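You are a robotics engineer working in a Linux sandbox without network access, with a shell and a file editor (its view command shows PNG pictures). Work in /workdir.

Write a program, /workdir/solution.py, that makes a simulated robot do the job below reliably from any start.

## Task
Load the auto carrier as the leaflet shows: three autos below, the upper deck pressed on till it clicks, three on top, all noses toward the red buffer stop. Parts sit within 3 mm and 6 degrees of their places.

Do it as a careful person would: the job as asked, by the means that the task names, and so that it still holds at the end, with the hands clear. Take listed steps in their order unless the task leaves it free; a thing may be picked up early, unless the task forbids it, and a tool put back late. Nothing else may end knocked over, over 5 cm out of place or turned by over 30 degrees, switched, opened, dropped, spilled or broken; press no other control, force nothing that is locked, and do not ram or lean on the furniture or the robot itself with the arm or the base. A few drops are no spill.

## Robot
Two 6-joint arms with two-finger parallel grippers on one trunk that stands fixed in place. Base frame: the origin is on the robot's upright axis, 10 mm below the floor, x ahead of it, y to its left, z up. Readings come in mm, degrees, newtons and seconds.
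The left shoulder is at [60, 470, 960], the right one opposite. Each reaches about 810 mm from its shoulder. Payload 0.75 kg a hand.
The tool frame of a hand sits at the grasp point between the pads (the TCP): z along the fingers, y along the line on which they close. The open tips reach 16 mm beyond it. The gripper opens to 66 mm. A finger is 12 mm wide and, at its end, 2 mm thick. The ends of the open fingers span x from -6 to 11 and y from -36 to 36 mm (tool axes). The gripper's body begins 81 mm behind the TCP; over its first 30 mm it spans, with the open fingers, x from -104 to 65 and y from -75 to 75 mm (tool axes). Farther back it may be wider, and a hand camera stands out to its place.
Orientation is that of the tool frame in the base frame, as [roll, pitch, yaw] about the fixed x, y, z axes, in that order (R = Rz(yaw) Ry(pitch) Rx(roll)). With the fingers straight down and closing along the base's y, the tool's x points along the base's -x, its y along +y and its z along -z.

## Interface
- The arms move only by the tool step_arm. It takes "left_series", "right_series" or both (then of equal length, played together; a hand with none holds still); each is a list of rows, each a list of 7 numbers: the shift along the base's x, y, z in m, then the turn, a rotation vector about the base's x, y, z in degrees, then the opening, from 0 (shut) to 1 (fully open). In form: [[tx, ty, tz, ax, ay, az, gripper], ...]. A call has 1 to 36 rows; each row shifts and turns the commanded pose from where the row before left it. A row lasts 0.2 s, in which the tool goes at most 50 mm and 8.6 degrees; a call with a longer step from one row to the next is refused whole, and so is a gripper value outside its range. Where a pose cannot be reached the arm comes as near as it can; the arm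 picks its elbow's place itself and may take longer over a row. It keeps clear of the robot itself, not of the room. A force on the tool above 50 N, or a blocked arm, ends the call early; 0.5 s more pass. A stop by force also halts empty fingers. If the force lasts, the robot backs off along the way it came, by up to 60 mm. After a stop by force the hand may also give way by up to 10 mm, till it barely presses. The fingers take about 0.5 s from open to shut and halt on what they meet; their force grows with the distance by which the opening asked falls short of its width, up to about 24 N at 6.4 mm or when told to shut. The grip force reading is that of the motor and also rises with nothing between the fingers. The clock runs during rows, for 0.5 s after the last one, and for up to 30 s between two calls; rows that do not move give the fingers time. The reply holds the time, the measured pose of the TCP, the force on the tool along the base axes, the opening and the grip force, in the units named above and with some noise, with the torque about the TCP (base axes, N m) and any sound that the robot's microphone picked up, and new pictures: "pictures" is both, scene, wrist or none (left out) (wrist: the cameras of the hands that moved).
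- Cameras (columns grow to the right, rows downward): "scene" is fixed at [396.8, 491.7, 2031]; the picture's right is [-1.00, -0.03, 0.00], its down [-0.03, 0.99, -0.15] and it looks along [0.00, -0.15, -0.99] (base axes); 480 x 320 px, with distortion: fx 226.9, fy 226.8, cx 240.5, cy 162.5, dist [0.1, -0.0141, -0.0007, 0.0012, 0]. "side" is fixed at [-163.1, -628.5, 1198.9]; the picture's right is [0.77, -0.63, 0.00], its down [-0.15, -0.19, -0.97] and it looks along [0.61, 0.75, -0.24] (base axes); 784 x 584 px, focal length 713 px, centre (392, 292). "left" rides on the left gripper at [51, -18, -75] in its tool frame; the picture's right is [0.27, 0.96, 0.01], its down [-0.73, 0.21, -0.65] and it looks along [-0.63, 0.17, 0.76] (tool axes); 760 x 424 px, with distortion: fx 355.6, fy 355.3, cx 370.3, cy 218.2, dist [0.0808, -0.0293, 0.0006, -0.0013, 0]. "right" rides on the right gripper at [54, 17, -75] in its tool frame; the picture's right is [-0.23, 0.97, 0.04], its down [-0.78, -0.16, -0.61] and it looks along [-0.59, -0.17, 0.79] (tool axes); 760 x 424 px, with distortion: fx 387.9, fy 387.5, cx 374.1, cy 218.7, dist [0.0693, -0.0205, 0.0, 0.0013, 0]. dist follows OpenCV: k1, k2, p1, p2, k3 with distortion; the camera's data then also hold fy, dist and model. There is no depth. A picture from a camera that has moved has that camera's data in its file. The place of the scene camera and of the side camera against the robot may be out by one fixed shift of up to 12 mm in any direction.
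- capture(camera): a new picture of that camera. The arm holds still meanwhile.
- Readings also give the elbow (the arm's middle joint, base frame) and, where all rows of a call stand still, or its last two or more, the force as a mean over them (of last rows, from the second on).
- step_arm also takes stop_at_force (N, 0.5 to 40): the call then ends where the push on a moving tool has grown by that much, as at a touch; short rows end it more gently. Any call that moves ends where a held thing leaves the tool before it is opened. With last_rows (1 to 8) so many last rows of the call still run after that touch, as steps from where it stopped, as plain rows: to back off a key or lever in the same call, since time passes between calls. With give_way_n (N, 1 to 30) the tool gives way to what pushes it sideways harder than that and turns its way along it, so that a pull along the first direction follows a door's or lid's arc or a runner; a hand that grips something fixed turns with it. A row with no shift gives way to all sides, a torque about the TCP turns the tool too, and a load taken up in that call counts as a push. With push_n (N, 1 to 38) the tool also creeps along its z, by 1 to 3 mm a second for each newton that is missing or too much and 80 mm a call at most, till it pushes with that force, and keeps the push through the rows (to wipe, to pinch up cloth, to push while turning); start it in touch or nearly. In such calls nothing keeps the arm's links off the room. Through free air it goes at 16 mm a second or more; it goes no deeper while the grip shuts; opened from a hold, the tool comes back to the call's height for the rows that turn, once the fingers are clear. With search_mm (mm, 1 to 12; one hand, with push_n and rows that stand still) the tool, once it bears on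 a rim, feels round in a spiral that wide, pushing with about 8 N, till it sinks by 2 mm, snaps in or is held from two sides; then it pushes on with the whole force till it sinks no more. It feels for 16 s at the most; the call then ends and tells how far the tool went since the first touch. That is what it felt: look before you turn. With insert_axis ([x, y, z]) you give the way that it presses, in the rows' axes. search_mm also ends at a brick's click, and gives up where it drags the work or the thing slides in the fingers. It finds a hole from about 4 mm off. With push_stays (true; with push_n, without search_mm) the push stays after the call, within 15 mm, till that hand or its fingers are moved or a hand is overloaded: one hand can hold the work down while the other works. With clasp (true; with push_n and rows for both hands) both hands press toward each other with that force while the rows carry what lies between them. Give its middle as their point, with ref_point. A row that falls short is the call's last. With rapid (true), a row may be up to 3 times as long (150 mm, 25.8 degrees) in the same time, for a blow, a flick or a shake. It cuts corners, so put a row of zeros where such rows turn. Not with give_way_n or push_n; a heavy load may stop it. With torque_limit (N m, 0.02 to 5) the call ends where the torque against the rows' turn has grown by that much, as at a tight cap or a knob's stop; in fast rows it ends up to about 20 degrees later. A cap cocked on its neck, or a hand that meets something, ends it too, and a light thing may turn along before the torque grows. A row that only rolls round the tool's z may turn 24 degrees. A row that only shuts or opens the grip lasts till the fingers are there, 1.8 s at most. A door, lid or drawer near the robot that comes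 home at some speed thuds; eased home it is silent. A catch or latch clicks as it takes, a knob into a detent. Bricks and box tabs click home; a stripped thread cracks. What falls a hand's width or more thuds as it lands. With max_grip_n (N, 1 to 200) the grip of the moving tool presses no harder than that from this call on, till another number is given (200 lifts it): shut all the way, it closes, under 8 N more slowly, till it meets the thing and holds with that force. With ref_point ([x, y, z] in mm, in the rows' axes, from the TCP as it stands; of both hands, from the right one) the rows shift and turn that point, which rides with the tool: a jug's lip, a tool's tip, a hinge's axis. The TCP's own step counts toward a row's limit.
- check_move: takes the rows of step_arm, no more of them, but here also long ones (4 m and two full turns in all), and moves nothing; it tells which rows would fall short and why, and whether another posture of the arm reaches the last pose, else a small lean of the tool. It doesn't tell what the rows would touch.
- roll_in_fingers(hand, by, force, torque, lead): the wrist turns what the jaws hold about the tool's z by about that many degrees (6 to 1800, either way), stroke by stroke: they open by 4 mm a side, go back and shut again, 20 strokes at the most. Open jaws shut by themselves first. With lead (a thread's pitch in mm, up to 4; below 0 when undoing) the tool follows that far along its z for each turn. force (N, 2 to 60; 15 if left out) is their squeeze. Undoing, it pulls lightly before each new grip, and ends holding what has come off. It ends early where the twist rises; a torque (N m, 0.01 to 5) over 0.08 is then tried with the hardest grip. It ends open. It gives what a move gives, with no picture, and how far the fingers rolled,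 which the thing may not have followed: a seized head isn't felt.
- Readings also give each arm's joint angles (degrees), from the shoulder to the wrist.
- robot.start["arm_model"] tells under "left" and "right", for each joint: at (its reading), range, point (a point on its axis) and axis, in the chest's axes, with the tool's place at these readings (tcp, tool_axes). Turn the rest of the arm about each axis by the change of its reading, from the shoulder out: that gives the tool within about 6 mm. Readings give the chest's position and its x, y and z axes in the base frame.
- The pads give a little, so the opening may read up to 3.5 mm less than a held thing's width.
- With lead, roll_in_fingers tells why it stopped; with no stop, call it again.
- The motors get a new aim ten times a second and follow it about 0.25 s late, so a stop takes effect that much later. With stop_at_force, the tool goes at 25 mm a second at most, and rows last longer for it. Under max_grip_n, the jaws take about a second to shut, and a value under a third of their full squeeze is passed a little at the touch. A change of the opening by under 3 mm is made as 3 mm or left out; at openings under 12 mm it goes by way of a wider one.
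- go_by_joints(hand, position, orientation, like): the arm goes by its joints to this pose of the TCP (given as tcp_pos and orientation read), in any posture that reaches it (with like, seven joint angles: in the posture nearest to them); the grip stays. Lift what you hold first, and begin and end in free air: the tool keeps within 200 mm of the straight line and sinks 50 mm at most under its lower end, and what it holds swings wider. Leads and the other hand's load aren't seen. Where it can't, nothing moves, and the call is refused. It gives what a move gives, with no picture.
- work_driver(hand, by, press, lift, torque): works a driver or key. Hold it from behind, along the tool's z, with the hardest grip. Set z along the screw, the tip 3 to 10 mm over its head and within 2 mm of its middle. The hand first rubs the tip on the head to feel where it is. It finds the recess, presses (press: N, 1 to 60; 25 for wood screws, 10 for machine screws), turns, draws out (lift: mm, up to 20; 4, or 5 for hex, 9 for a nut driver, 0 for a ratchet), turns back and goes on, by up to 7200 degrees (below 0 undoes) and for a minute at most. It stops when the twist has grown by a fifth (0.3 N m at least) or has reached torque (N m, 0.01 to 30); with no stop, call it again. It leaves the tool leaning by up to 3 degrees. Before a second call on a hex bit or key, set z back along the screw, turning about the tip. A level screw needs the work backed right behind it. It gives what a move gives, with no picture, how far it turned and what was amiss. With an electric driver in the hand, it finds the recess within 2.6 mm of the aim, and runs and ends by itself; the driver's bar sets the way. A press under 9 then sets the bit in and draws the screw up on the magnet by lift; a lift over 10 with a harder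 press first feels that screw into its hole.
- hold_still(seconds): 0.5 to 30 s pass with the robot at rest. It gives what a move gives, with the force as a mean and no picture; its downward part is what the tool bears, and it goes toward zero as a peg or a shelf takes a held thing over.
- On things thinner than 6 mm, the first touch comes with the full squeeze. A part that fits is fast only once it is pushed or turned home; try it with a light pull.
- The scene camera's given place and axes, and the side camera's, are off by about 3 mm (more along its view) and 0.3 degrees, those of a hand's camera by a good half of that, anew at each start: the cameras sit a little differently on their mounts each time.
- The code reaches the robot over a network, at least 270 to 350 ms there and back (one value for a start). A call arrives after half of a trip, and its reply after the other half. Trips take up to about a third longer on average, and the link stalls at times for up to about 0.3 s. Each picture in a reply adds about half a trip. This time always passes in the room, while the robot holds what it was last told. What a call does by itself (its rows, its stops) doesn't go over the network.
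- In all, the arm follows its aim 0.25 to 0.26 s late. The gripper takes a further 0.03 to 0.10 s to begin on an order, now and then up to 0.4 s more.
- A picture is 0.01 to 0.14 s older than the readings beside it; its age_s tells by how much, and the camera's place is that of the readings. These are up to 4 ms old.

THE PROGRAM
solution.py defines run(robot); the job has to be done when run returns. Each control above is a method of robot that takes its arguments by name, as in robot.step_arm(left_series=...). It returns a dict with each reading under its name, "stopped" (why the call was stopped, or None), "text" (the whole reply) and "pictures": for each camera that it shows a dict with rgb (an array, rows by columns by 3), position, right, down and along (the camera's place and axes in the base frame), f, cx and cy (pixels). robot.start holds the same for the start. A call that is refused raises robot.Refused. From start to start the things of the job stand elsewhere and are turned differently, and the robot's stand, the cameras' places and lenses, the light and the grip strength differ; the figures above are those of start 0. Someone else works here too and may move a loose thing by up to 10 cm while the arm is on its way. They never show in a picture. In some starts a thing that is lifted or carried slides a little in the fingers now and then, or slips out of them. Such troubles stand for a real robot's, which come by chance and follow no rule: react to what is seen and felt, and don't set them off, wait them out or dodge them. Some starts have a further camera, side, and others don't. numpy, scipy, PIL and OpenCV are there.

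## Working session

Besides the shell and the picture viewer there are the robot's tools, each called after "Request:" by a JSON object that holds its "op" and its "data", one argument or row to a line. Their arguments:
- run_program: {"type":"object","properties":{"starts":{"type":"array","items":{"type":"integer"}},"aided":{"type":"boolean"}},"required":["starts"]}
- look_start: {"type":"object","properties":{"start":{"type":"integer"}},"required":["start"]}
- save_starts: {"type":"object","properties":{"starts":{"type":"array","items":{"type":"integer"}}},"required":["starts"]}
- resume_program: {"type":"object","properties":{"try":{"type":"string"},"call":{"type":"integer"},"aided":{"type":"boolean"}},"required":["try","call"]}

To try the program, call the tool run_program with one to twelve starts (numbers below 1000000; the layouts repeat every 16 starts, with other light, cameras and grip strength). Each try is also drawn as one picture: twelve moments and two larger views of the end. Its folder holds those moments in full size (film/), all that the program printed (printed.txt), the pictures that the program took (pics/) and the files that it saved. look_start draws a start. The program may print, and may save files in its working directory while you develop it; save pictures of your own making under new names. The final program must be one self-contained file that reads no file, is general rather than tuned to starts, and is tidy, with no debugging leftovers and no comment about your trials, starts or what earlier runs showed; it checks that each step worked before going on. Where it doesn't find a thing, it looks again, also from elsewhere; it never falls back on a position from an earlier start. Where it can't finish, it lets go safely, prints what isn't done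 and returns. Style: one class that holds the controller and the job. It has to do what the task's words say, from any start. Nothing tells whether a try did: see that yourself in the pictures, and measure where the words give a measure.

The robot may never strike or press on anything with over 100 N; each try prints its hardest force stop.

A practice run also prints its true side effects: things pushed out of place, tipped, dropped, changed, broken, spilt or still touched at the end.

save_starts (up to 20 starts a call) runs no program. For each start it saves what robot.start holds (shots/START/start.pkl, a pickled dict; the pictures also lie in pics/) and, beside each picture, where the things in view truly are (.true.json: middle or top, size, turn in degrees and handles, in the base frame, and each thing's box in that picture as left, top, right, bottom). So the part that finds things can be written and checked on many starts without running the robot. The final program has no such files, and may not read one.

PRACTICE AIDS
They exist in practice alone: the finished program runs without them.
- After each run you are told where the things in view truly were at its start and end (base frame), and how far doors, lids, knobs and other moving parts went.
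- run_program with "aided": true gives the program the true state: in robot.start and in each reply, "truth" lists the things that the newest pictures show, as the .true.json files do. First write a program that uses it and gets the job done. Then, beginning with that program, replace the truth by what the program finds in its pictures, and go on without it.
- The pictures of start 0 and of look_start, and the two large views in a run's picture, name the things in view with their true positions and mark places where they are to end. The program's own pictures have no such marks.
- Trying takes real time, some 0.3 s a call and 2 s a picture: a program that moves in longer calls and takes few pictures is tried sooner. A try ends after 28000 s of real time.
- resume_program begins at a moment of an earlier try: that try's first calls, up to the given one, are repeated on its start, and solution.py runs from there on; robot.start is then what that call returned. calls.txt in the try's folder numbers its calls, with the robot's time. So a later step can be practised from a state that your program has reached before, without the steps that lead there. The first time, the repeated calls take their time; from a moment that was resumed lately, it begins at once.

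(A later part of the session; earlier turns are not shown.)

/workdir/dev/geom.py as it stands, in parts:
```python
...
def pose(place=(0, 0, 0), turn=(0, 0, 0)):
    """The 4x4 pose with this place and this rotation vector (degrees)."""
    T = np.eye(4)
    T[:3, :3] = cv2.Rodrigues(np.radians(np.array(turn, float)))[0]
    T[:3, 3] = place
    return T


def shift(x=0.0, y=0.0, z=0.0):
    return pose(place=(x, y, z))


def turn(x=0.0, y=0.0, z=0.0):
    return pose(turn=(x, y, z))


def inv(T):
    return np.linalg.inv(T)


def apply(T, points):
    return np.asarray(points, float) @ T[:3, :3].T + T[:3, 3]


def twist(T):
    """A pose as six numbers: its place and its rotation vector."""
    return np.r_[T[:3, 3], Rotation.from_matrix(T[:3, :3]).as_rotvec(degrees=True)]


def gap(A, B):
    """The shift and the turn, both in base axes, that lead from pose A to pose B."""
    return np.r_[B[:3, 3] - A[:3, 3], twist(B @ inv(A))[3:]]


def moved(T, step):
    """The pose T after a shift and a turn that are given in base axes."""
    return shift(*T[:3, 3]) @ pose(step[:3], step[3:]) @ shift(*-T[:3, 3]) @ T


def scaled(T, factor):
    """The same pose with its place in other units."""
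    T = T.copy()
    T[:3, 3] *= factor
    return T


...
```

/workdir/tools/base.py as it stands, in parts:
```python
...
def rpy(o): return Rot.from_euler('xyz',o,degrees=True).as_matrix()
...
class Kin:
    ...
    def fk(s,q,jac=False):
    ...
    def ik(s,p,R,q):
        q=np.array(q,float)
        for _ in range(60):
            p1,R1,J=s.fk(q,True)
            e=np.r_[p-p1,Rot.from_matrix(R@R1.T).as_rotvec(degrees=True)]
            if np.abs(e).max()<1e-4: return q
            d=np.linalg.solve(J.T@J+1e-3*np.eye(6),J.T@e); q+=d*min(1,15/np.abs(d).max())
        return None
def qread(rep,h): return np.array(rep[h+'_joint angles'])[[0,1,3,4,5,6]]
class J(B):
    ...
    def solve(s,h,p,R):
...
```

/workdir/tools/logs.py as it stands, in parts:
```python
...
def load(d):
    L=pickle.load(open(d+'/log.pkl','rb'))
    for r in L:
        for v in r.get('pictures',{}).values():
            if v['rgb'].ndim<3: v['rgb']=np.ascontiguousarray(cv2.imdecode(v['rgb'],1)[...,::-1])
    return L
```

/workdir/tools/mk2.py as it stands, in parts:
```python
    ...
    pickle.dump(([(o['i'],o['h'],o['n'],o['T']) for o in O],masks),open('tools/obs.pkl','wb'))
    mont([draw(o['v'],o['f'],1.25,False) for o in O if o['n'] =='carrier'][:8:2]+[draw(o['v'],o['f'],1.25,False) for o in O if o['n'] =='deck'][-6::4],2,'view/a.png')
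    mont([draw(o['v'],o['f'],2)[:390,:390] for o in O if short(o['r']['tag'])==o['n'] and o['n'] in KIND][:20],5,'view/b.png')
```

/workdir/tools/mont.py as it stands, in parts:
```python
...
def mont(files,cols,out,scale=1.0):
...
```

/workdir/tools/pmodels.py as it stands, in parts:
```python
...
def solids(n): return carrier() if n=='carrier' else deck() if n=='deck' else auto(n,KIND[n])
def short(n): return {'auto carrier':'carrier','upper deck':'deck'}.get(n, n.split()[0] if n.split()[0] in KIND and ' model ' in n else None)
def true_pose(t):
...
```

```bash
cd /workdir && export OMP_NUM_THREADS=1 OPENBLAS_NUM_THREADS=1 && cat > tools/kin2.py <<'EOF'
import sys,pickle; sys.path[:0]=['tools','dev']
from geom import *
from base import Kin
np.set_printoptions(suppress=True,precision=2,linewidth=220)
D,AM=pickle.load(open('tools/kin.pkl','rb'));s=322/300
K={h:Kin(AM[h],np.array([0,0,960.])) for h in('left','right')}
for d in D:
    sd=np.sqrt(np.diag(np.linalg.inv(d['info']+1e-4*np.eye(6))))
    if sd[3:].max()>.7 or d['share']<.6: continue
    M=inv(d['tool'])@d['cam']
    Tt=d['true']@inv(scaled(d['T'],s))@inv(M)
    e=gap(d['tool'],Tt);J=K[d['h']].fk(d['q'],True)[2]
    print(d['i'],d['h'][0],d['n'][:4],d['tool'][:3,3].round(0),e,'dq',np.linalg.solve(J,e),d['q'].round(0))
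EOF
python3 tools/kin2.py
```

```text
3 l carr [397. 152. 907.] [ 6.   -0.05  8.46 -3.08  3.78  3.78] dq [-2.23  0.67 -1.21  4.65  2.01  0.82] [32. 29. 83. 29. 76. 69.]
3 l oran [397. 152. 907.] [ 17.39 -10.35  39.27   4.25  10.57   3.3 ] dq [ -0.88   6.58 -17.86  -0.3   18.9   12.67] [32. 29. 83. 29. 76. 69.]
6 l carr [355. 108. 903.] [ 0.37  6.27 -1.85 -2.18  4.05  4.81] dq [-2.35  0.01 -0.97  5.13  1.23  0.19] [ 61.  30.  80. -25.  78. 113.]
9 l carr [480. 236. 906.] [ 5.21  0.83  6.71 -3.35  3.25  3.52] dq [-1.98  1.2  -1.89  4.38  2.32  1.43] [18. 36. 71. 26. 86. 60.]
12 l carr [438. 197. 902.] [-1.3   6.08 -4.76 -2.88  3.63  5.05] dq [-2.24  0.46 -1.22  5.32  1.37  0.11] [ 46.  26.  87. -27.  70. 103.]
15 l carr [508. 266. 901.] [-1.87  6.08 -6.49 -3.48  3.25  5.06] dq [-2.13  0.8  -1.49  5.41  1.66  0.15] [ 34.  28.  85. -28.  65.  91.]
27 l carr [346. 120. 904.] [-0.84  7.58 -1.8  -1.87  3.85  4.96] dq [-2.26 -0.15 -0.75  4.92  1.33  0.33] [ 62.  30.  82. -27.  81. -64.]
30 l carr [386. 163. 905.] [ 4.43  1.81  7.92 -3.24  3.23  4.23] dq [-2.43 -0.14  0.    4.71  1.03  0.41] [  33.   26.   87.   25.   75. -110.]
33 l carr [429. 207. 905.] [-2.96  8.83 -4.93 -3.38  2.85  5.1 ] dq [-2.29 -0.51  0.3   4.89  0.03  0.84] [ 48.  25.  90. -31.  72. -75.]
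36 l carr [469. 250. 905.] [ 3.37  3.07  5.06 -4.21  2.61  3.71] dq [-2.51  0.28 -0.07  4.96  0.96 -0.  ] [  19.   33.   75.   22.   85. -120.]
39 l carr [497. 278. 906.] [-3.51  9.22 -6.78 -3.86  2.44  5.09] dq [-2.32 -0.14  0.05  5.02  0.21  0.7 ] [ 35.  26.  88. -32.  66. -85.]
42 l carr [535. 322. 903.] [ 2.15  4.03  3.42 -4.26  2.2   3.17] dq [-2.27  0.77 -0.75  4.71  1.35  0.6 ] [   9.   44.   56.   20.   96. -125.]
48 l carr [505. 321. 905.] [ 4.44  6.56  0.14 -4.94  2.25  4.52] dq [-2.55  0.67 -0.39  6.5   1.22 -1.15] [ 13.  14. 108.  25.  35. 132.]
55 r red [433. -95. 888.] [-3.58  0.94  1.76 -1.13 -2.82  1.78] dq [ 1.17 -1.4   1.33 -2.45 -1.47 -0.69] [35. 40. 66. 30. 78. 78.]
58 r teal [394. -49. 885.] [-3.6   3.98  5.22 -1.5  -1.26  1.6 ] dq [ 1.2   0.33 -1.07 -1.88  1.25 -0.67] [ 60.  49.  51. -24.  90. 112.]
61 r red [377. -94. 885.] [-4.9   0.92  2.69 -1.58 -1.52  2.12] dq [ 1.15 -0.57  0.32 -2.74  0.56  0.45] [ 51.  19. 103.  -7.  34.  16.]
61 r yell [377. -94. 885.] [-5.05  2.    2.86 -0.98 -1.5   2.91] dq [ 0.93 -0.66  0.57 -1.46 -0.16 -1.32] [ 51.  19. 103.  -7.  34.  16.]
61 r blue [377. -94. 885.] [-4.79  3.12  3.81 -0.75 -1.06  2.1 ] dq [ 0.95 -0.54  0.1  -1.21  0.33 -0.6 ] [ 51.  19. 103.  -7.  34.  16.]
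64 r deck [386. -61. 886.] [ 1.84  0.79  0.45 -1.19 -2.06  1.7 ] dq [ 0.74 -0.07  0.77 -2.52 -0.79 -0.15] [ 61.  48.  53. -26.  92. -67.]
64 r whit [386. -61. 886.] [  2.36 -10.16  -4.37   6.23   0.48   1.12] dq [ -1.7   -7.25  12.79   2.89 -11.17   1.75] [ 61.  48.  53. -26.  92. -67.]
67 r red [ 425. -108.  884.] [ 1.3  -2.57  0.17 -1.96 -0.93  2.32] dq [ 0.49  0.66 -1.86 -2.52  1.89 -0.31] [  35.   39.   69.   26.   78. -101.]
67 r teal [ 425. -108.  884.] [ 2.17 -6.19  2.41 -2.07 -0.28  2.84] dq [ 0.02  0.81 -2.47 -2.46  3.28 -0.79] [  35.   39.   69.   26.   78. -101.]
70 r red [ 394. -103.  889.] [-0.62  4.32  4.92 -2.25 -1.43  2.32] dq [ 1.03  0.17 -1.49 -2.53  2.14 -0.35] [  50.   18.  105.  -12.   30. -160.]
73 r deck [407. -73. 884.] [-0.24  0.03  0.22 -1.57 -1.18  1.92] dq [ 0.74  0.28 -0.55 -1.97  0.68 -0.69] [49. 39. 65.  0. 75. 54.]
73 r red [407. -73. 884.] [-2.4   3.38  2.66 -3.27 -1.28  1.71] dq [ 1.62  1.33 -2.93 -3.22  3.22  0.71] [49. 39. 65.  0. 75. 54.]
73 r yell [407. -73. 884.] [-3.5   3.53  5.54 -0.59 -1.32  2.34] dq [ 1.06 -0.56 -0.08 -1.42  0.22 -0.93] [49. 39. 65.  0. 75. 54.]
76 r red [406. -86. 886.] [ 0.65  0.27  4.24 -1.36 -3.67  1.76] dq [ 1.38 -1.23  1.35 -3.73 -1.55  0.51] [  48.   39.   65.   -0.   78. -127.]
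76 r yell [406. -86. 886.] [ 3.92  1.53  6.64 -0.04 -1.24  1.77] dq [ 0.18 -0.16 -1.04 -1.03  0.4  -1.35] [  48.   39.   65.   -0.   78. -127.]
79 r red [463. -46. 886.] [-0.72  5.92  3.11 -2.27 -1.71  2.55] dq [ 1.1   0.72 -2.36 -3.39  1.96  0.3 ] [ 43.  34.  78.  14.  42. 150.]
79 r whit [463. -46. 886.] [ 1.06 -7.31 -8.72  6.13 -0.68  1.58] dq [ -2.4   -1.95   7.24  10.54  -8.43 -11.19] [ 43.  34.  78.  14.  42. 150.]
82 r deck [453. -46. 886.] [-1.8   0.19 -1.92 -1.44 -1.57  2.22] dq [ 0.59  0.01  0.15 -1.8  -0.1  -1.13] [ 44.  35.  76.  14.  47. -28.]
82 r whit [453. -46. 886.] [ -0.71 -11.02 -11.2    5.73  -0.11   1.63] dq [ -2.57  -2.49   8.32   9.27  -8.35 -10.22] [ 44.  35.  76.  14.  47. -28.]
82 r teal [453. -46. 886.] [-4.9  -2.31  4.29 -2.9  -1.05  1.71] dq [ 0.95 -0.59 -0.52 -3.66  2.22  1.12] [ 44.  35.  76.  14.  47. -28.]
85 r deck [ 389. -182.  885.] [-0.74 -0.48 -1.04 -1.47 -0.83  2.71] dq [ 0.44  0.3  -0.71 -2.11  0.88 -0.78] [ 32.  15. 110.  30.  44. -70.]
85 r yell [ 389. -182.  885.] [-2.89 -3.93  1.9  -1.05 -0.83  2.92] dq [-0.02 -0.59  0.13 -1.44  1.1  -1.85] [ 32.  15. 110.  30.  44. -70.]
88 r red [ 373. -156.  890.] [ 1.64  2.14  8.61 -2.05 -0.96  2.24] dq [ 0.61 -0.21 -1.13 -1.11  1.88 -2.2 ] [ 57.  17. 106. -35.  51. -94.]
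91 r red [ 433. -163.  888.] [ 1.95 -1.13 -0.53 -1.51 -0.69  1.52] dq [ 0.52  0.8  -1.63 -1.86  1.22 -0.34] [  33.   46.   56.   16.  100. -139.]
91 r yell [ 433. -163.  888.] [ 4.69 -2.02  0.25 -0.29 -0.23  1.86] dq [-0.09  1.13 -2.24 -1.    1.53 -1.5 ] [  33.   46.   56.   16.  100. -139.]
100 r deck [ 373. -141.  888.] [ 1.05  2.3   2.46 -1.55 -1.01  2.32] dq [ 0.58  0.21 -0.5  -1.51  0.59 -1.32] [ 56.  19. 103. -29.  50.  81.]
100 r red [ 373. -141.  888.] [-4.71  3.48  4.8  -1.97 -1.71  1.69] dq [ 1.77 -0.17 -0.17 -2.71  1.55  0.93] [ 56.  19. 103. -29.  50.  81.]
100 r yell [ 373. -141.  888.] [-3.45  3.86  4.43 -0.99 -1.3   2.7 ] dq [ 1.16 -0.55  0.34 -1.74  0.04 -0.71] [ 56.  19. 103. -29.  50.  81.]
100 r blue [ 373. -141.  888.] [-3.77  5.4   5.48 -0.87 -0.74  1.82] dq [ 1.17 -0.26 -0.53 -0.84  0.97 -0.68] [ 56.  19. 103. -29.  50.  81.]
103 r deck [ 396. -156.  888.] [ 3.27 -1.86 -0.37 -1.11 -0.98  2.71] dq [ 0.23  0.27 -0.39 -1.66  0.18 -1.86] [ 43.  27.  85.   1.  70. -84.]
103 r red [ 396. -156.  888.] [ 2.23 -3.36  4.44 -1.77 -1.02  2.34] dq [ 0.39 -0.14 -0.69 -2.19  1.3  -1.1 ] [ 43.  27.  85.   1.  70. -84.]
103 r yell [ 396. -156.  888.] [ 2.63 -2.33  3.43 -0.48 -0.83  2.48] dq [-0.   -0.35 -0.13 -1.07  0.23 -2.08] [ 43.  27.  85.   1.  70. -84.]
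106 r deck [ 407. -149.  886.] [ 1.74  1.15 -0.94 -1.93 -1.07  2.01] dq [ 0.86  0.77 -1.1  -2.3   0.85 -0.3 ] [43. 28. 84. -1. 68. 96.]
106 r yell [ 407. -149.  886.] [-0.39  2.24  5.75  0.44 -0.36  2.78] dq [ 0.19 -0.57 -0.22  0.11  0.2  -2.64] [43. 28. 84. -1. 68. 96.]
106 r blue [ 407. -149.  886.] [-2.73  3.86  5.4  -0.59 -1.13  2.23] dq [ 1.07 -0.56 -0.16 -1.29  0.29 -0.68] [43. 28. 84. -1. 68. 96.]
109 r deck [ 420. -209.  886.] [-0.3  -0.72 -0.83 -1.54 -0.64  2.98] dq [ 0.25  0.37 -0.81 -1.88  1.16 -1.36] [ 28.  14. 110.  28.  41. -61.]
109 r yell [ 420. -209.  886.] [-2.32 -3.99  1.68 -1.06 -0.94  2.96] dq [-0.17 -0.58  0.25 -1.05  0.85 -2.45] [ 28.  14. 110.  28.  41. -61.]
112 r deck [ 410. -182.  889.] [ 6.14  0.01 -1.37  0.19 -1.47  3.49] dq [-0.43 -0.48  1.57 -2.17 -3.37 -1.33] [ 51.  21. 100. -34.  56. -89.]
115 r yell [ 466. -200.  887.] [ 4.15 -3.41 -0.77 -0.49 -0.56  1.67] dq [-0.09  0.77 -1.49 -1.23  0.89 -1.39] [  27.   45.   57.   18.   98. -134.]
115 r blue [ 466. -200.  887.] [ 3.02 -2.34  0.68 -1.21 -0.76  1.16] dq [ 0.24  0.5  -1.39 -1.63  0.9  -0.35] [  27.   45.   57.   18.   98. -134.]
118 r yell [ 436. -213.  887.] [ 0.64  1.75  3.39 -1.21 -0.45  2.89] dq [ 0.24  0.23 -1.53 -2.    1.97 -0.73] [ 26.  15. 110.  32.  37. 114.]
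124 r deck [ 414. -166.  888.] [ 1.66  2.15  2.92 -1.66 -0.72  2.29] dq [ 0.53  0.25 -0.65 -1.4   0.71 -1.51] [ 50.  22.  97. -29.  55.  86.]
124 r blue [ 414. -166.  888.] [-2.82  4.77  4.26 -1.26 -1.52  1.92] dq [ 1.39 -0.26  0.1  -2.24  0.4   0.45] [ 50.  22.  97. -29.  55.  86.]
127 r deck [ 432. -185.  888.] [ 2.78 -2.2  -1.11 -0.9  -1.15  2.74] dq [ 0.21  0.02  0.17 -1.57 -0.54 -1.97] [ 37.  28.  83.   1.  71. -78.]
127 r yell [ 432. -185.  888.] [ 3.7  -3.15  2.62 -0.62 -0.25  2.3 ] dq [-0.27  0.15 -0.79 -0.77  0.86 -2.29] [ 37.  28.  83.   1.  71. -78.]
127 r blue [ 432. -185.  888.] [ 1.77 -2.56  2.24 -0.05 -0.77  1.7 ] dq [-0.14 -0.55  0.45 -0.59 -0.47 -1.64] [ 37.  28.  83.   1.  71. -78.]
130 r deck [ 445. -181.  887.] [ 1.6   1.12 -2.15 -1.98 -1.62  1.94] dq [ 1.05  0.45 -0.3  -2.73 -0.24  0.08] [ 37.  30.  81.  -1.  70. 102.]
130 r blue [ 445. -181.  887.] [1.7  1.24 6.08 1.39 0.83 1.8 ] dq [-0.67 -0.17 -0.96  1.73  0.91 -3.09] [ 37.  30.  81.  -1.  70. 102.]
133 r deck [ 519. -253.  890.] [ 0.43  2.67  0.   -1.93 -0.52  2.69] dq [ 0.48  0.33 -0.61 -1.18  0.59 -1.88] [ 26.  19. 103.  -6.  28.  11.]
136 r deck [ 490. -167.  888.] [-0.29  2.18  0.78 -1.88 -0.9   2.42] dq [ 0.54  0.16 -0.37 -1.5   0.49 -1.42] [ 39.  23.  97. -17.  32.  31.]
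139 r deck [460. -75. 888.] [-0.43  2.52  0.62 -1.87 -1.34  1.9 ] dq [ 0.71  0.34 -0.5  -2.07  0.62 -0.61] [ 50.  30.  85. -22.  41.  44.]
139 r teal [460. -75. 888.] [-6.12  1.2   6.24 -2.86 -1.65  1.55] dq [ 1.52 -0.61 -0.04 -3.45  2.13  0.82] [ 50.  30.  85. -22.  41.  44.]
139 r oran [460. -75. 888.] [ -0.29  -9.77 -12.05   5.92   2.53   1.76] dq [-3.17 -2.2   6.26  7.54 -9.03 -5.84] [ 50.  30.  85. -22.  41.  44.]
142 r deck [ 550. -209.  889.] [-0.99 -0.63 -2.84 -1.84 -0.84  2.01] dq [ 0.62  0.41 -0.91 -2.15  0.71 -0.71] [ 18.  47.  54.  30.  82. -97.]
142 r blue [ 550. -209.  889.] [ 0.54 -3.04 -0.2  -1.85 -1.47  1.38] dq [ 0.39 -0.35 -0.09 -2.27 -0.08 -0.67] [ 18.  47.  54.  30.  82. -97.]
145 r deck [ 520. -119.  887.] [-1.59 -0.89 -3.11 -1.75 -1.23  1.96] dq [ 0.61  0.19 -0.47 -2.15  0.49 -0.85] [ 27.  49.  51.  31.  79. -87.]
151 r red [492. -80. 888.] [ 2.33  5.56 10.49 -2.42 -2.8   2.57] dq [ 1.12  0.04 -1.54 -3.52  1.27 -0.65] [  47.   34.   77.  -20.   45. -141.]
```

```bash
cd /workdir && export OMP_NUM_THREADS=1 OPENBLAS_NUM_THREADS=1 && cat > tools/kin3.py <<'EOF'
import sys,pickle; sys.path[:0]=['tools','dev']
from geom import *
from base import Kin
np.set_printoptions(suppress=True,precision=2,linewidth=220)
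D,AM=pickle.load(open('tools/kin.pkl','rb'));s0=322/300
K={h:Kin(AM[h],np.array([0,0,960.])) for h in('left','right')}
def FK(h,q):
    p,R=K[h].fk(q);T=np.eye(4);T[:3,:3]=R;T[:3,3]=p;return T
for h,names in(('left',['carrier']),('right',['deck']),('right',['deck','red','yellow','blue'])):
    E=[]
    for d in D:
        C=np.linalg.inv(d['info']+1e-4*np.eye(6));sd=np.sqrt(np.diag(C))
        if sd[3:].max()>.7 or d['share']<.6 or d['h']!=h or d['n'] not in names: continue
        d['W']=np.linalg.cholesky(np.linalg.inv(4*C+np.diag([.5,.5,.5,.15,.15,.15])**2)).T;E.append(d)
    ref={n:[d['true'] for d in E if d['n']==n][-1] for n in names}
    def res(x,show=False):
        dq=x[:6];dm=x[6:12];s=s0*(1+x[12]/100);sc=s0*(1+x[13]/100);R=[dq/3,dm/np.array([1.7,1.7,2.5,.18,.18,.18]),x[12:14]/5]
        for k,n in enumerate(names): R.append(x[14+6*k:20+6*k]/np.array([50,50,50,.5,.5,20]))
        for d in E:
            k=names.index(d['n']);W=moved(ref[d['n']],x[14+6*k:20+6*k])
            tool=FK(h,d['q']+dq)@inv(FK(h,d['q']))@d['tool']
            M=inv(d['tool'])@d['cam']@pose(dm[:3],dm[3:])
            X=tool@M@scaled(d['T'],s if d['n'] in('carrier','deck') else sc)
            R.append(d['W']@twist(inv(X)@W))
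            if show and len(names)==1: print(d['i'],d['n'],gap(tool,W@inv(X)@tool),np.sign(d['q']-d['qprev']))
        return np.concatenate(R)
    r=least_squares(res,np.zeros(14+6*len(names)));res(r.x,True)
    sd=np.sqrt(np.diag(np.linalg.inv(r.jac.T@r.jac)))
    print(h,len(E),'rms',np.sqrt(np.mean(r.fun**2)),'\ndq',r.x[:6],sd[:6],'\nmount',r.x[6:12],sd[6:12],'\nscale',r.x[12:14],sd[12:14],'\n',r.x[14:].reshape(-1,6),sd[14:20])
EOF
python3 tools/kin3.py
```

```text
3 carrier [-0.15 -0.35 -0.42  0.33  0.06 -0.02] [ 0.  1.  1.  1. -1. -1.]
6 carrier [ 0.36  0.12  0.26  0.18  0.2  -0.03] [-1.  1.  1. -1. -1.  1.]
9 carrier [ 0.27 -0.77 -0.16  0.56  0.26  0.02] [ 0.  1.  1.  1. -1. -1.]
12 carrier [ 0.22 -0.31 -0.05  0.2   0.32 -0.03] [ 0.  1.  1. -1. -1.  1.]
15 carrier [ 0.38 -0.39 -0.05  0.19  0.42  0.03] [-1.  1.  1. -1. -1.  1.]
27 carrier [ 0.28 -0.76  0.21  0.5   0.32  0.12] [-1.  1.  1. -1. -1.  1.]
30 carrier [-0.13  0.17  0.51  0.17 -0.28  0.17] [-1.  1.  1.  1. -1. -1.]
33 carrier [-0.25  0.17 -0.2  -0.27 -0.16  0.04] [ 0.  1.  1. -1. -1.  1.]
36 carrier [-0.1   0.38 -0.18 -0.26 -0.16 -0.08] [ 0.  1.  1.  1. -1. -1.]
39 carrier [ 0.06  0.37 -0.1  -0.18 -0.08  0.04] [ 1.  1.  1. -1. -1.  1.]
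42 carrier [ 0.07 -0.19 -0.12 -0.01  0.04 -0.1 ] [-1.  1.  1. -1. -1. -1.]
48 carrier [-0.23  0.17 -0.16 -0.18 -0.2  -0.02] [ 0.  1.  1.  1. -1. -1.]
left 12 rms 0.43852294446752926 
dq [-0.38 -0.3  -0.26  4.02  1.14  1.28] [2.67 0.32 0.2  0.06 0.11 0.21] 
mount [-0.86 -0.04 -1.43  0.    0.09  0.08] [0.29 0.38 0.39 0.07 0.13 0.14] 
scale [0.25 0.  ] [0.24 5.  ] 
 [[-6.75 -9.55  4.37  0.71 -0.74 -1.44]] [12.07 18.09  2.2   0.15  0.2   2.67]
64 deck [ 0.52  0.33 -3.06  0.12 -0.83 -0.03] [ 0.  1.  1.  0. -1.  1.]
73 deck [-0.03  0.45  0.01 -0.08 -0.05 -0.16] [ 0.  1.  1.  1. -1.  1.]
82 deck [ 0.01  0.11 -0.44  0.18 -0.24 -0.04] [ 1.  1.  1.  1. -1. -1.]
85 deck [ 0.09  0.18  0.53 -0.02  0.15 -0.03] [ 0.  1.  1.  1. -1. -1.]
100 deck [ 0.02  0.12  0.32 -0.04  0.16  0.  ] [-1.  1.  1. -1. -1.  1.]
103 deck [ 0.97 -0.64 -0.85  0.34  0.06  0.39] [ 0.  1.  1.  1. -1. -1.]
106 deck [ 0.84  0.81 -1.44 -0.41 -0.17 -0.3 ] [ 0.  1.  1. -1. -1.  1.]
109 deck [ 0.49 -0.72  0.53  0.05  0.24  0.26] [ 0.  1.  1.  1. -1. -1.]
112 deck [ 2.81 -2.48 -5.03  1.71 -0.35  1.2 ] [ 0.  1.  1. -1. -1.  1.]
124 deck [ 0.26 -0.25  0.57 -0.03  0.29  0.03] [ 0.  1.  1. -1. -1.  1.]
127 deck [ 0.68 -0.99 -1.59  0.68 -0.23  0.45] [ 0.  1.  1.  1. -1. -1.]
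130 deck [ 0.52  0.54 -2.72 -0.36 -0.85 -0.32] [ 0.  1.  1.  0. -1.  1.]
133 deck [ 0.46 -0.07 -0.12  0.12  0.12  0.25] [-1.  1.  1. -1. -1.  1.]
136 deck [ 0.09 -0.33  0.22  0.03  0.08  0.09] [ 0.  1.  1. -1. -1.  1.]
139 deck [ 0.56  0.39 -0.34 -0.12 -0.06 -0.24] [ 1.  1.  1. -1. -1.  1.]
142 deck [-0.15 -0.24  0.33 -0.1  -0.04 -0.05] [ 0.  1.  1.  1. -1. -1.]
145 deck [-0.28 -0.25  0.3  -0.11 -0.14 -0.05] [ 0.  1.  1.  1. -1. -1.]
right 17 rms 0.344541375127505 
dq [ 0.18  0.08 -0.41 -1.83  0.4  -0.75] [2.55 0.34 0.15 0.06 0.12 0.21] 
mount [-0.18 -0.49 -0.92  0.02 -0.05 -0.04] [0.32 0.5  0.48 0.07 0.12 0.15] 
scale [0.21 0.  ] [0.21 5.  ] 
 [[ 2.47 -3.77  1.37  0.21 -0.13 -0.71]] [13.8  21.63  3.    0.18  0.25  2.55]
right 49 rms 0.5211658020242671 
dq [ 0.39  0.07 -0.34 -1.82  0.32 -0.77] [2.   0.23 0.1  0.04 0.09 0.19] 
mount [-0.31 -0.72 -0.79  0.   -0.04 -0.03] [0.25 0.31 0.3  0.06 0.12 0.15] 
scale [ 0.25 -2.83] [0.18 0.18] 
 [[ 1.32 -2.01  0.8   0.21 -0.14 -0.49]
 [ 2.02 -2.15  2.08  0.51  0.21 -0.25]
 [ 1.7  -2.4   1.48 -0.38 -0.2  -0.67]
 [ 1.7  -2.56  1.71 -0.15 -0.1   0.07]] [10.9  16.94  2.03  0.13  0.19  2.  ]
```

```bash
cd /workdir && export OMP_NUM_THREADS=1 OPENBLAS_NUM_THREADS=1
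python3 - <<'EOF'
import sys,pickle; sys.path[:0]=['tools','dev']
from geom import *
from base import *
np.set_printoptions(suppress=True,precision=2,linewidth=220)
L=pickle.load(open('runs/005_start0/log.pkl','rb'))
print(len(L),[ (i,r['tag']) for i,r in enumerate(L) if i==0 or r['tag']!=L[i-1]['tag']][:60])
K={h:Kin(L[0]['arm_model'][h],np.array([0,0,960.])) for h in('left','right')}
h='left'
prev=None
for i,r in enumerate(L[:75]):
    if h+'_tcp_pos' not in r: continue
    q=K[h].ik(np.array(r[h+'_tcp_pos']),rpy(r[h+'_orientation']),qread(r,h));c=K[h].ik(*r['cmd'][h],q)
    p=np.array(r[h+'_tcp_pos'])
    if prev: print(i,r['tag'],'%.1f'%(r['time_s']-prev[4]),'dP',r['cmd'][h][0]-prev[2],'dp',p-prev[3],'dc',c-prev[0],'dq',q-prev[1])
    prev=(c,q,r['cmd'][h][0],p,r['time_s'])
EOF
```

```text
49 [(0, 'start'), (1, ''), (2, '      3 0   35'), (3, '      0 0   35'), (4, ' 0.0005 0   35'), (10, '   0.02 0   35'), (18, '    0.1 4   35'), (26, '      0 0   35'), (27, '    0.1 0  0.2'), (33, '     -2 3    2'), (34, '      2 3    2'), (35, '     -2 3    2'), (36, '      2 3    2'), (37, '     -2 3    2'), (38, '      2 3    2'), (39, '     -2 3    2'), (40, '      2 3    2'), (41, '     -2 3   10'), (42, '      2 3   10'), (43, '     -2 3   10'), (44, '      2 3   10'), (45, '     -2 3   10'), (46, '      2 3   10'), (47, '     -2 3   10'), (48, '      2 3   10')]
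1  2.4 dP [ 156.    21.7 -183.1] dp [ 153.1   24.5 -183.1] dc [-16.63  22.03   4.19   0.05 -27.35 -16.53] dq [-16.81  21.6    4.89   0.24 -27.14 -16.86]
2       3 0   35 1.5 dP [-42.58 -11.83 -36.5 ] dp [-39.3 -11.7 -32.3] dc [3. 3. 3. 3. 3. 3.] dq [2.74 2.46 3.   3.03 2.44 2.85]
3       0 0   35 1.0 dP [0. 0. 0.] dp [-0.8  0.4 -1. ] dc [-0.  0. -0.  0.  0. -0.] dq [0.   0.15 0.   0.03 0.21 0.08]
4  0.0005 0   35 1.1 dP [-0.01 -0.   -0.01] dp [0. 0. 0.] dc [0. 0. 0. 0. 0. 0.] dq [0. 0. 0. 0. 0. 0.]
5  0.0005 0   35 1.0 dP [-0.01 -0.   -0.01] dp [0. 0. 0.] dc [0. 0. 0. 0. 0. 0.] dq [0. 0. 0. 0. 0. 0.]
6  0.0005 0   35 1.2 dP [-0.01 -0.   -0.01] dp [0. 0. 0.] dc [0. 0. 0. 0. 0. 0.] dq [0. 0. 0. 0. 0. 0.]
7  0.0005 0   35 1.1 dP [-0.01 -0.   -0.01] dp [0. 0. 0.] dc [0. 0. 0. 0. 0. 0.] dq [0. 0. 0. 0. 0. 0.]
8  0.0005 0   35 1.1 dP [-0.01 -0.   -0.01] dp [0. 0. 0.] dc [0. 0. 0. 0. 0. 0.] dq [0. 0. 0. 0. 0. 0.]
9  0.0005 0   35 1.1 dP [-0.01 -0.   -0.01] dp [0. 0. 0.] dc [0. 0. 0. 0. 0. 0.] dq [0. 0. 0. 0. 0. 0.]
10    0.02 0   35 1.1 dP [-0.29 -0.06 -0.22] dp [ 0.4 -0.4 -0.1] dc [0.02 0.02 0.02 0.02 0.02 0.02] dq [ 0.03 -0.04  0.06 -0.03 -0.24  0.04]
11    0.02 0   35 1.1 dP [-0.29 -0.06 -0.22] dp [-0.3 -0.1 -0.2] dc [0.02 0.02 0.02 0.02 0.02 0.02] dq [ 0.03 -0.02  0.07  0.01 -0.06  0.03]
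12    0.02 0   35 1.1 dP [-0.29 -0.06 -0.22] dp [-0.7  0.1 -0.9] dc [0.02 0.02 0.02 0.02 0.02 0.02] dq [ 0.05  0.04  0.13 -0.01 -0.03  0.04]
13    0.02 0   35 1.2 dP [-0.29 -0.06 -0.22] dp [ 0.   0.1 -1.2] dc [0.02 0.02 0.02 0.02 0.02 0.02] dq [ 0.02  0.02  0.2  -0.05 -0.3   0.02]
14    0.02 0   35 1.1 dP [-0.29 -0.06 -0.22] dp [-0.4  0.1 -0.6] dc [0.02 0.02 0.02 0.02 0.02 0.02] dq [ 0.02 -0.03  0.17  0.   -0.14  0.01]
15    0.02 0   35 1.1 dP [-0.29 -0.06 -0.22] dp [-2.3  0.4 -1.8] dc [0.02 0.02 0.02 0.02 0.02 0.02] dq [-0.02  0.26  0.04  0.33  0.46 -0.05]
16    0.02 0   35 1.2 dP [-0.29 -0.06 -0.22] dp [0. 0. 0.] dc [0.02 0.02 0.02 0.02 0.02 0.02] dq [0. 0. 0. 0. 0. 0.]
17    0.02 0   35 1.1 dP [-0.29 -0.06 -0.22] dp [ 0.1 -0.1 -0.9] dc [0.02 0.02 0.02 0.02 0.02 0.02] dq [ 0.    0.09  0.03  0.   -0.12 -0.01]
18     0.1 4   35 1.9 dP [-1.47 -0.29 -1.11] dp [-1.5 -0.1 -1. ] dc [0.1 0.1 0.1 0.1 0.1 0.1] dq [ 0.13  0.2  -0.07 -0.01  0.36  0.  ]
19     0.1 4   35 1.9 dP [-1.47 -0.29 -1.1 ] dp [-1.1 -0.8 -0.4] dc [0.1 0.1 0.1 0.1 0.1 0.1] dq [ 0.18  0.05  0.02 -0.01  0.07  0.07]
20     0.1 4   35 1.8 dP [-1.47 -0.28 -1.09] dp [-1.2 -1.4 -0.6] dc [0.1 0.1 0.1 0.1 0.1 0.1] dq [ 0.25 -0.04  0.17 -0.01 -0.23  0.25]
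21     0.1 4   35 1.9 dP [-1.47 -0.28 -1.09] dp [-2.  -0.6 -0.4] dc [0.1 0.1 0.1 0.1 0.1 0.1] dq [0.01 0.02 0.11 0.46 0.19 0.27]
22     0.1 4   35 1.9 dP [-1.48 -0.27 -1.08] dp [-1.7  0.2 -1.8] dc [0.1 0.1 0.1 0.1 0.1 0.1] dq [ 0.12  0.06  0.32 -0.02 -0.1   0.09]
23     0.1 4   35 2.0 dP [-1.48 -0.27 -1.07] dp [-1.2 -0.1 -0.3] dc [0.1 0.1 0.1 0.1 0.1 0.1] dq [-0.01  0.07  0.    0.26  0.25 -0.  ]
24     0.1 4   35 1.8 dP [-1.48 -0.26 -1.07] dp [-1.  -0.9  0. ] dc [0.1 0.1 0.1 0.1 0.1 0.1] dq [ 0.26 -0.02  0.04 -0.18  0.01  0.3 ]
25     0.1 4   35 1.9 dP [-1.48 -0.25 -1.06] dp [-1.7  0.4 -1.5] dc [0.1 0.1 0.1 0.1 0.1 0.1] dq [ 0.09  0.25 -0.02 -0.01  0.4   0.04]
26       0 0   35 1.2 dP [0. 0. 0.] dp [0. 0. 0.] dc [0. 0. 0. 0. 0. 0.] dq [0. 0. 0. 0. 0. 0.]
27     0.1 0  0.2 2.9 dP [-1.48 -0.25 -1.05] dp [-2.  -0.6 -1.9] dc [0.1 0.1 0.1 0.1 0.1 0.1] dq [0.1  0.23 0.09 0.27 0.13 0.08]
28     0.1 0  0.2 2.8 dP [-1.49 -0.24 -1.05] dp [ 0.   0.2 -0.8] dc [0.1 0.1 0.1 0.1 0.1 0.1] dq [-0.05  0.    0.16  0.07 -0.22 -0.08]
29     0.1 0  0.2 3.0 dP [-1.49 -0.24 -1.04] dp [-3.   1.  -2.5] dc [0.1 0.1 0.1 0.1 0.1 0.1] dq [0.05 0.34 0.12 0.17 0.55 0.01]
30     0.1 0  0.2 2.9 dP [-1.49 -0.23 -1.03] dp [ 0.   0.2 -0.9] dc [0.1 0.1 0.1 0.1 0.1 0.1] dq [-0.06  0.1   0.04  0.07 -0.06  0.01]
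31     0.1 0  0.2 2.9 dP [-1.49 -0.23 -1.03] dp [-0.5  0.2 -0.1] dc [0.1 0.1 0.1 0.1 0.1 0.1] dq [ 0.03  0.01  0.03 -0.02  0.1   0.02]
32     0.1 0  0.2 2.9 dP [-1.49 -0.22 -1.02] dp [-2.  -0.3 -0.8] dc [0.1 0.1 0.1 0.1 0.1 0.1] dq [ 0.08  0.12  0.06  0.24  0.28 -0.02]
33      -2 3    2 5.4 dP [29.49  5.5  21.65] dp [24.7  4.4  8.5] dc [-2. -2. -2. -2. -2. -2.] dq [-1.68 -0.44 -1.71 -1.6  -2.1  -1.56]
34       2 3    2 5.3 dP [-29.49  -5.5  -21.65] dp [-23.4  -6.   -7.9] dc [2. 2. 2. 2. 2. 2.] dq [1.82 0.5  1.42 1.45 1.95 1.68]
35      -2 3    2 5.3 dP [29.49  5.5  21.65] dp [24.2  5.5  9.6] dc [-2. -2. -2. -2. -2. -2.] dq [-1.76 -0.73 -1.43 -1.59 -2.13 -2.05]
36       2 3    2 5.3 dP [-29.49  -5.5  -21.65] dp [-22.5  -4.8  -7.8] dc [2. 2. 2. 2. 2. 2.] dq [1.62 0.53 1.33 1.44 2.11 1.6 ]
37      -2 3    2 5.3 dP [29.49  5.5  21.65] dp [22.5  5.2  6.2] dc [-2. -2. -2. -2. -2. -2.] dq [-1.72 -0.27 -1.41 -1.3  -2.   -1.36]
38       2 3    2 5.3 dP [-29.49  -5.5  -21.65] dp [-22.2  -6.1  -7.1] dc [2. 2. 2. 2. 2. 2.] dq [1.76 0.37 1.39 1.38 1.76 1.58]
39      -2 3    2 5.3 dP [29.49  5.5  21.65] dp [22.5  5.8  7. ] dc [-2. -2. -2. -2. -2. -2.] dq [-1.71 -0.25 -1.57 -1.47 -1.64 -1.61]
40       2 3    2 5.4 dP [-29.49  -5.5  -21.65] dp [-23.8  -4.9  -7. ] dc [2. 2. 2. 2. 2. 2.] dq [1.61 0.36 1.5  1.69 2.2  1.61]
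41      -2 3   10 2.3 dP [29.49  5.5  21.65] dp [22.4  4.6  7.9] dc [-2. -2. -2. -2. -2. -2.] dq [-1.46 -0.66 -1.2  -1.72 -2.29 -1.45]
42       2 3   10 2.3 dP [-29.49  -5.5  -21.65] dp [-23.4  -5.6  -9. ] dc [2. 2. 2. 2. 2. 2.] dq [1.67 0.66 1.4  1.69 1.99 1.55]
43      -2 3   10 2.4 dP [29.49  5.5  21.65] dp [23.9  7.3  7.8] dc [-2. -2. -2. -2. -2. -2.] dq [-1.78 -0.41 -1.53 -1.93 -1.71 -1.62]
44       2 3   10 2.2 dP [-29.49  -5.5  -21.65] dp [-22.7  -6.7  -7.1] dc [2. 2. 2. 2. 2. 2.] dq [1.7  0.3  1.53 1.75 1.59 1.71]
45      -2 3   10 2.3 dP [29.49  5.5  21.65] dp [23.9  5.6  9.4] dc [-2. -2. -2. -2. -2. -2.] dq [-1.79 -0.47 -1.76 -1.5  -1.62 -2.02]
46       2 3   10 2.4 dP [-29.49  -5.5  -21.65] dp [-23.3  -6.3  -8.8] dc [2. 2. 2. 2. 2. 2.] dq [1.72 0.56 1.49 1.71 1.77 1.92]
47      -2 3   10 2.4 dP [29.49  5.5  21.65] dp [20.5  6.1  6.9] dc [-2. -2. -2. -2. -2. -2.] dq [-1.51 -0.57 -1.04 -1.66 -1.86 -1.76]
48       2 3   10 2.4 dP [-29.49  -5.5  -21.65] dp [-21.4  -5.2  -7.4] dc [2. 2. 2. 2. 2. 2.] dq [1.57 0.65 1.06 1.47 2.15 1.83]
```

Request:
{"op": "save_starts", "data": {
  "starts": [16,17,18,19,20,21,22,23,24,25,26,27,28,29,30,31]
}}

```text
shots/16: start.pkl, pics/000_scene.true.json, pics/000_right.true.json, pics/000_left.true.json, pics/000_side.true.json
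shots/17: start.pkl, pics/000_scene.true.json, pics/000_right.true.json, pics/000_left.true.json, pics/000_side.true.json
shots/18: start.pkl, pics/000_scene.true.json, pics/000_right.true.json, pics/000_left.true.json, pics/000_side.true.json
shots/19: start.pkl, pics/000_scene.true.json, pics/000_right.true.json, pics/000_left.true.json, pics/000_side.true.json
shots/20: start.pkl, pics/000_scene.true.json, pics/000_right.true.json, pics/000_left.true.json, pics/000_side.true.json
shots/21: start.pkl, pics/000_scene.true.json, pics/000_right.true.json, pics/000_left.true.json, pics/000_side.true.json
shots/22: start.pkl, pics/000_scene.true.json, pics/000_right.true.json, pics/000_left.true.json, pics/000_side.true.json
shots/23: start.pkl, pics/000_scene.true.json, pics/000_right.true.json, pics/000_left.true.json, pics/000_side.true.json
shots/24: start.pkl, pics/000_scene.true.json, pics/000_right.true.json, pics/000_left.true.json, pics/000_side.true.json
shots/25: start.pkl, pics/000_scene.true.json, pics/000_right.true.json, pics/000_left.true.json, pics/000_side.true.json
shots/26: start.pkl, pics/000_scene.true.json, pics/000_right.true.json, pics/000_left.true.json, pics/000_side.true.json
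shots/27: start.pkl, pics/000_scene.true.json, pics/000_right.true.json, pics/000_left.true.json, pics/000_side.true.json
shots/28: start.pkl, pics/000_scene.true.json, pics/000_right.true.json, pics/000_left.true.json, pics/000_side.true.json
shots/29: start.pkl, pics/000_scene.true.json, pics/000_right.true.json, pics/000_left.true.json, pics/000_side.true.json
shots/30: start.pkl, pics/000_scene.true.json, pics/000_right.true.json, pics/000_left.true.json, pics/000_side.true.json
shots/31: start.pkl, pics/000_scene.true.json, pics/000_right.true.json, pics/000_left.true.json, pics/000_side.true.json
```

```bash
cd /workdir && export OMP_NUM_THREADS=1 OPENBLAS_NUM_THREADS=1 && cat > tools/lay.py <<'EOF'
import json,glob,pickle,sys
def things(s):
    th={}
    for f in glob.glob(f'shots/{s}/pics/*.true.json'):
        for t in json.load(open(f))['things']: th[t['name']]=t
    return th
EOF
python3 - <<'EOF'
import sys; sys.path[:0]=['tools','dev']
from lay import *; from geom import *; from mont import mont
ims=[]
COL=dict(red=(0,0,255),teal=(160,160,0),yellow=(0,220,220),blue=(255,60,0),white=(255,255,255),orange=(0,140,255))
for s in range(16):
    a,b=things(s),things(s+16)
    d=[(n,np.subtract(b[n]['centre'],a[n]['centre']).tolist(),(b[n].get('yaw') or 0)-(a[n].get('yaw') or 0)) for n in a if n in b and (a[n]['centre']!=b[n]['centre'] or a[n].get('yaw')!=b[n].get('yaw'))]
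    print(s,len(d),d[:3],a['auto carrier']['size'],b['auto carrier']['size'])
    im=np.full((300,500,3),60,np.uint8)
    P=lambda p:np.c_[(600-p[:,1])*.5,(820-p[:,0])*.5].round().astype(np.int32)
    a={**b,**a}
    for n,t in a.items():
        if not t.get('size'): continue
        T=shift(*t['centre'])@turn(z=t.get('yaw',0));l,w=np.array(t['size'][:2])/2
        p=P(apply(T,[(l,w,0),(l,-w,0),(-l,-w,0),(-l,w,0)]))
        c=COL.get(n.split()[0]) if ' model ' in n else None
        if c: cv2.fillPoly(im,[p],c)
        else: cv2.polylines(im,[p],True,(0,255,0) if n in('auto carrier','upper deck') else (180,180,180))
    for y in(470,-470):
        for r in(576,690): cv2.circle(im,tuple(P(np.array([[60,y]]))[0].tolist()),r//2,(120,90,160))
    cv2.putText(im,str(s),(5,20),0,.7,(255,255,255));cv2.rectangle(im,(0,0),(499,299),(0,0,0));ims.append(im)
mont(ims,4,'view/a.png')
EOF
```

```text
0 3 [('auto carrier', [0.0, -1.0, 0.0], 0.0), ('yellow model pickup', [0.0, 0.0, 0.0], -1.0), ('blue model van', [0.0, -1.0, 0.0], 0.0)] [322.0, 75.0, 42.0] [322.0, 75.0, 42.0]
1 0 [] [282.0, 66.0, 37.0] [282.0, 66.0, 37.0]
2 0 [] [308.0, 72.0, 41.0] [308.0, 72.0, 41.0]
3 2 [('teal model wagon', [0.0, -1.0, 0.0], 0.0), ('plain end truck of the long model boxcar', [0.0, -1.0, 0.0], 0)] [299.0, 70.0, 39.0] [299.0, 70.0, 39.0]
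4 2 [('auto carrier', [0.0, -1.0, 0.0], 0.0), ('white model coupe', [0.0, -1.0, 0.0], 0.0)] [278.0, 65.0, 37.0] [278.0, 65.0, 37.0]
5 0 [] [297.0, 69.0, 39.0] [297.0, 69.0, 39.0]
6 0 [] [283.0, 66.0, 37.0] [283.0, 66.0, 37.0]
7 2 [('orange model wagon', [0.0, -1.0, 0.0], 0.0), ('upper deck', [0.0, -1.0, 0.0], 0.0)] [302.0, 70.0, 40.0] [302.0, 70.0, 40.0]
8 0 [] [323.0, 75.0, 43.0] [323.0, 75.0, 43.0]
9 3 [('auto carrier', [-1.0, 0.0, 0.0], 0.0), ('red model coupe', [0.0, 1.0, 0.0], 0.0), ('white model coupe', [0.0, 1.0, 0.0], 0.0)] [292.0, 68.0, 38.0] [292.0, 68.0, 38.0]
10 0 [] [299.0, 70.0, 39.0] [299.0, 70.0, 39.0]
11 0 [] [322.0, 75.0, 42.0] [322.0, 75.0, 42.0]
12 0 [] [293.0, 68.0, 39.0] [293.0, 68.0, 39.0]
13 0 [] [310.0, 72.0, 41.0] [310.0, 72.0, 41.0]
14 4 [('orange model wagon', [0.0, 0.0, 0.0], -1.0), ('blue model van', [-1.0, 0.0, 0.0], 0.0), ('teal model wagon', [0.0, -1.0, 0.0], 0.0)] [289.0, 67.0, 38.0] [289.0, 67.0, 38.0]
15 0 [] [296.0, 69.0, 39.0] [296.0, 69.0, 39.0]
```

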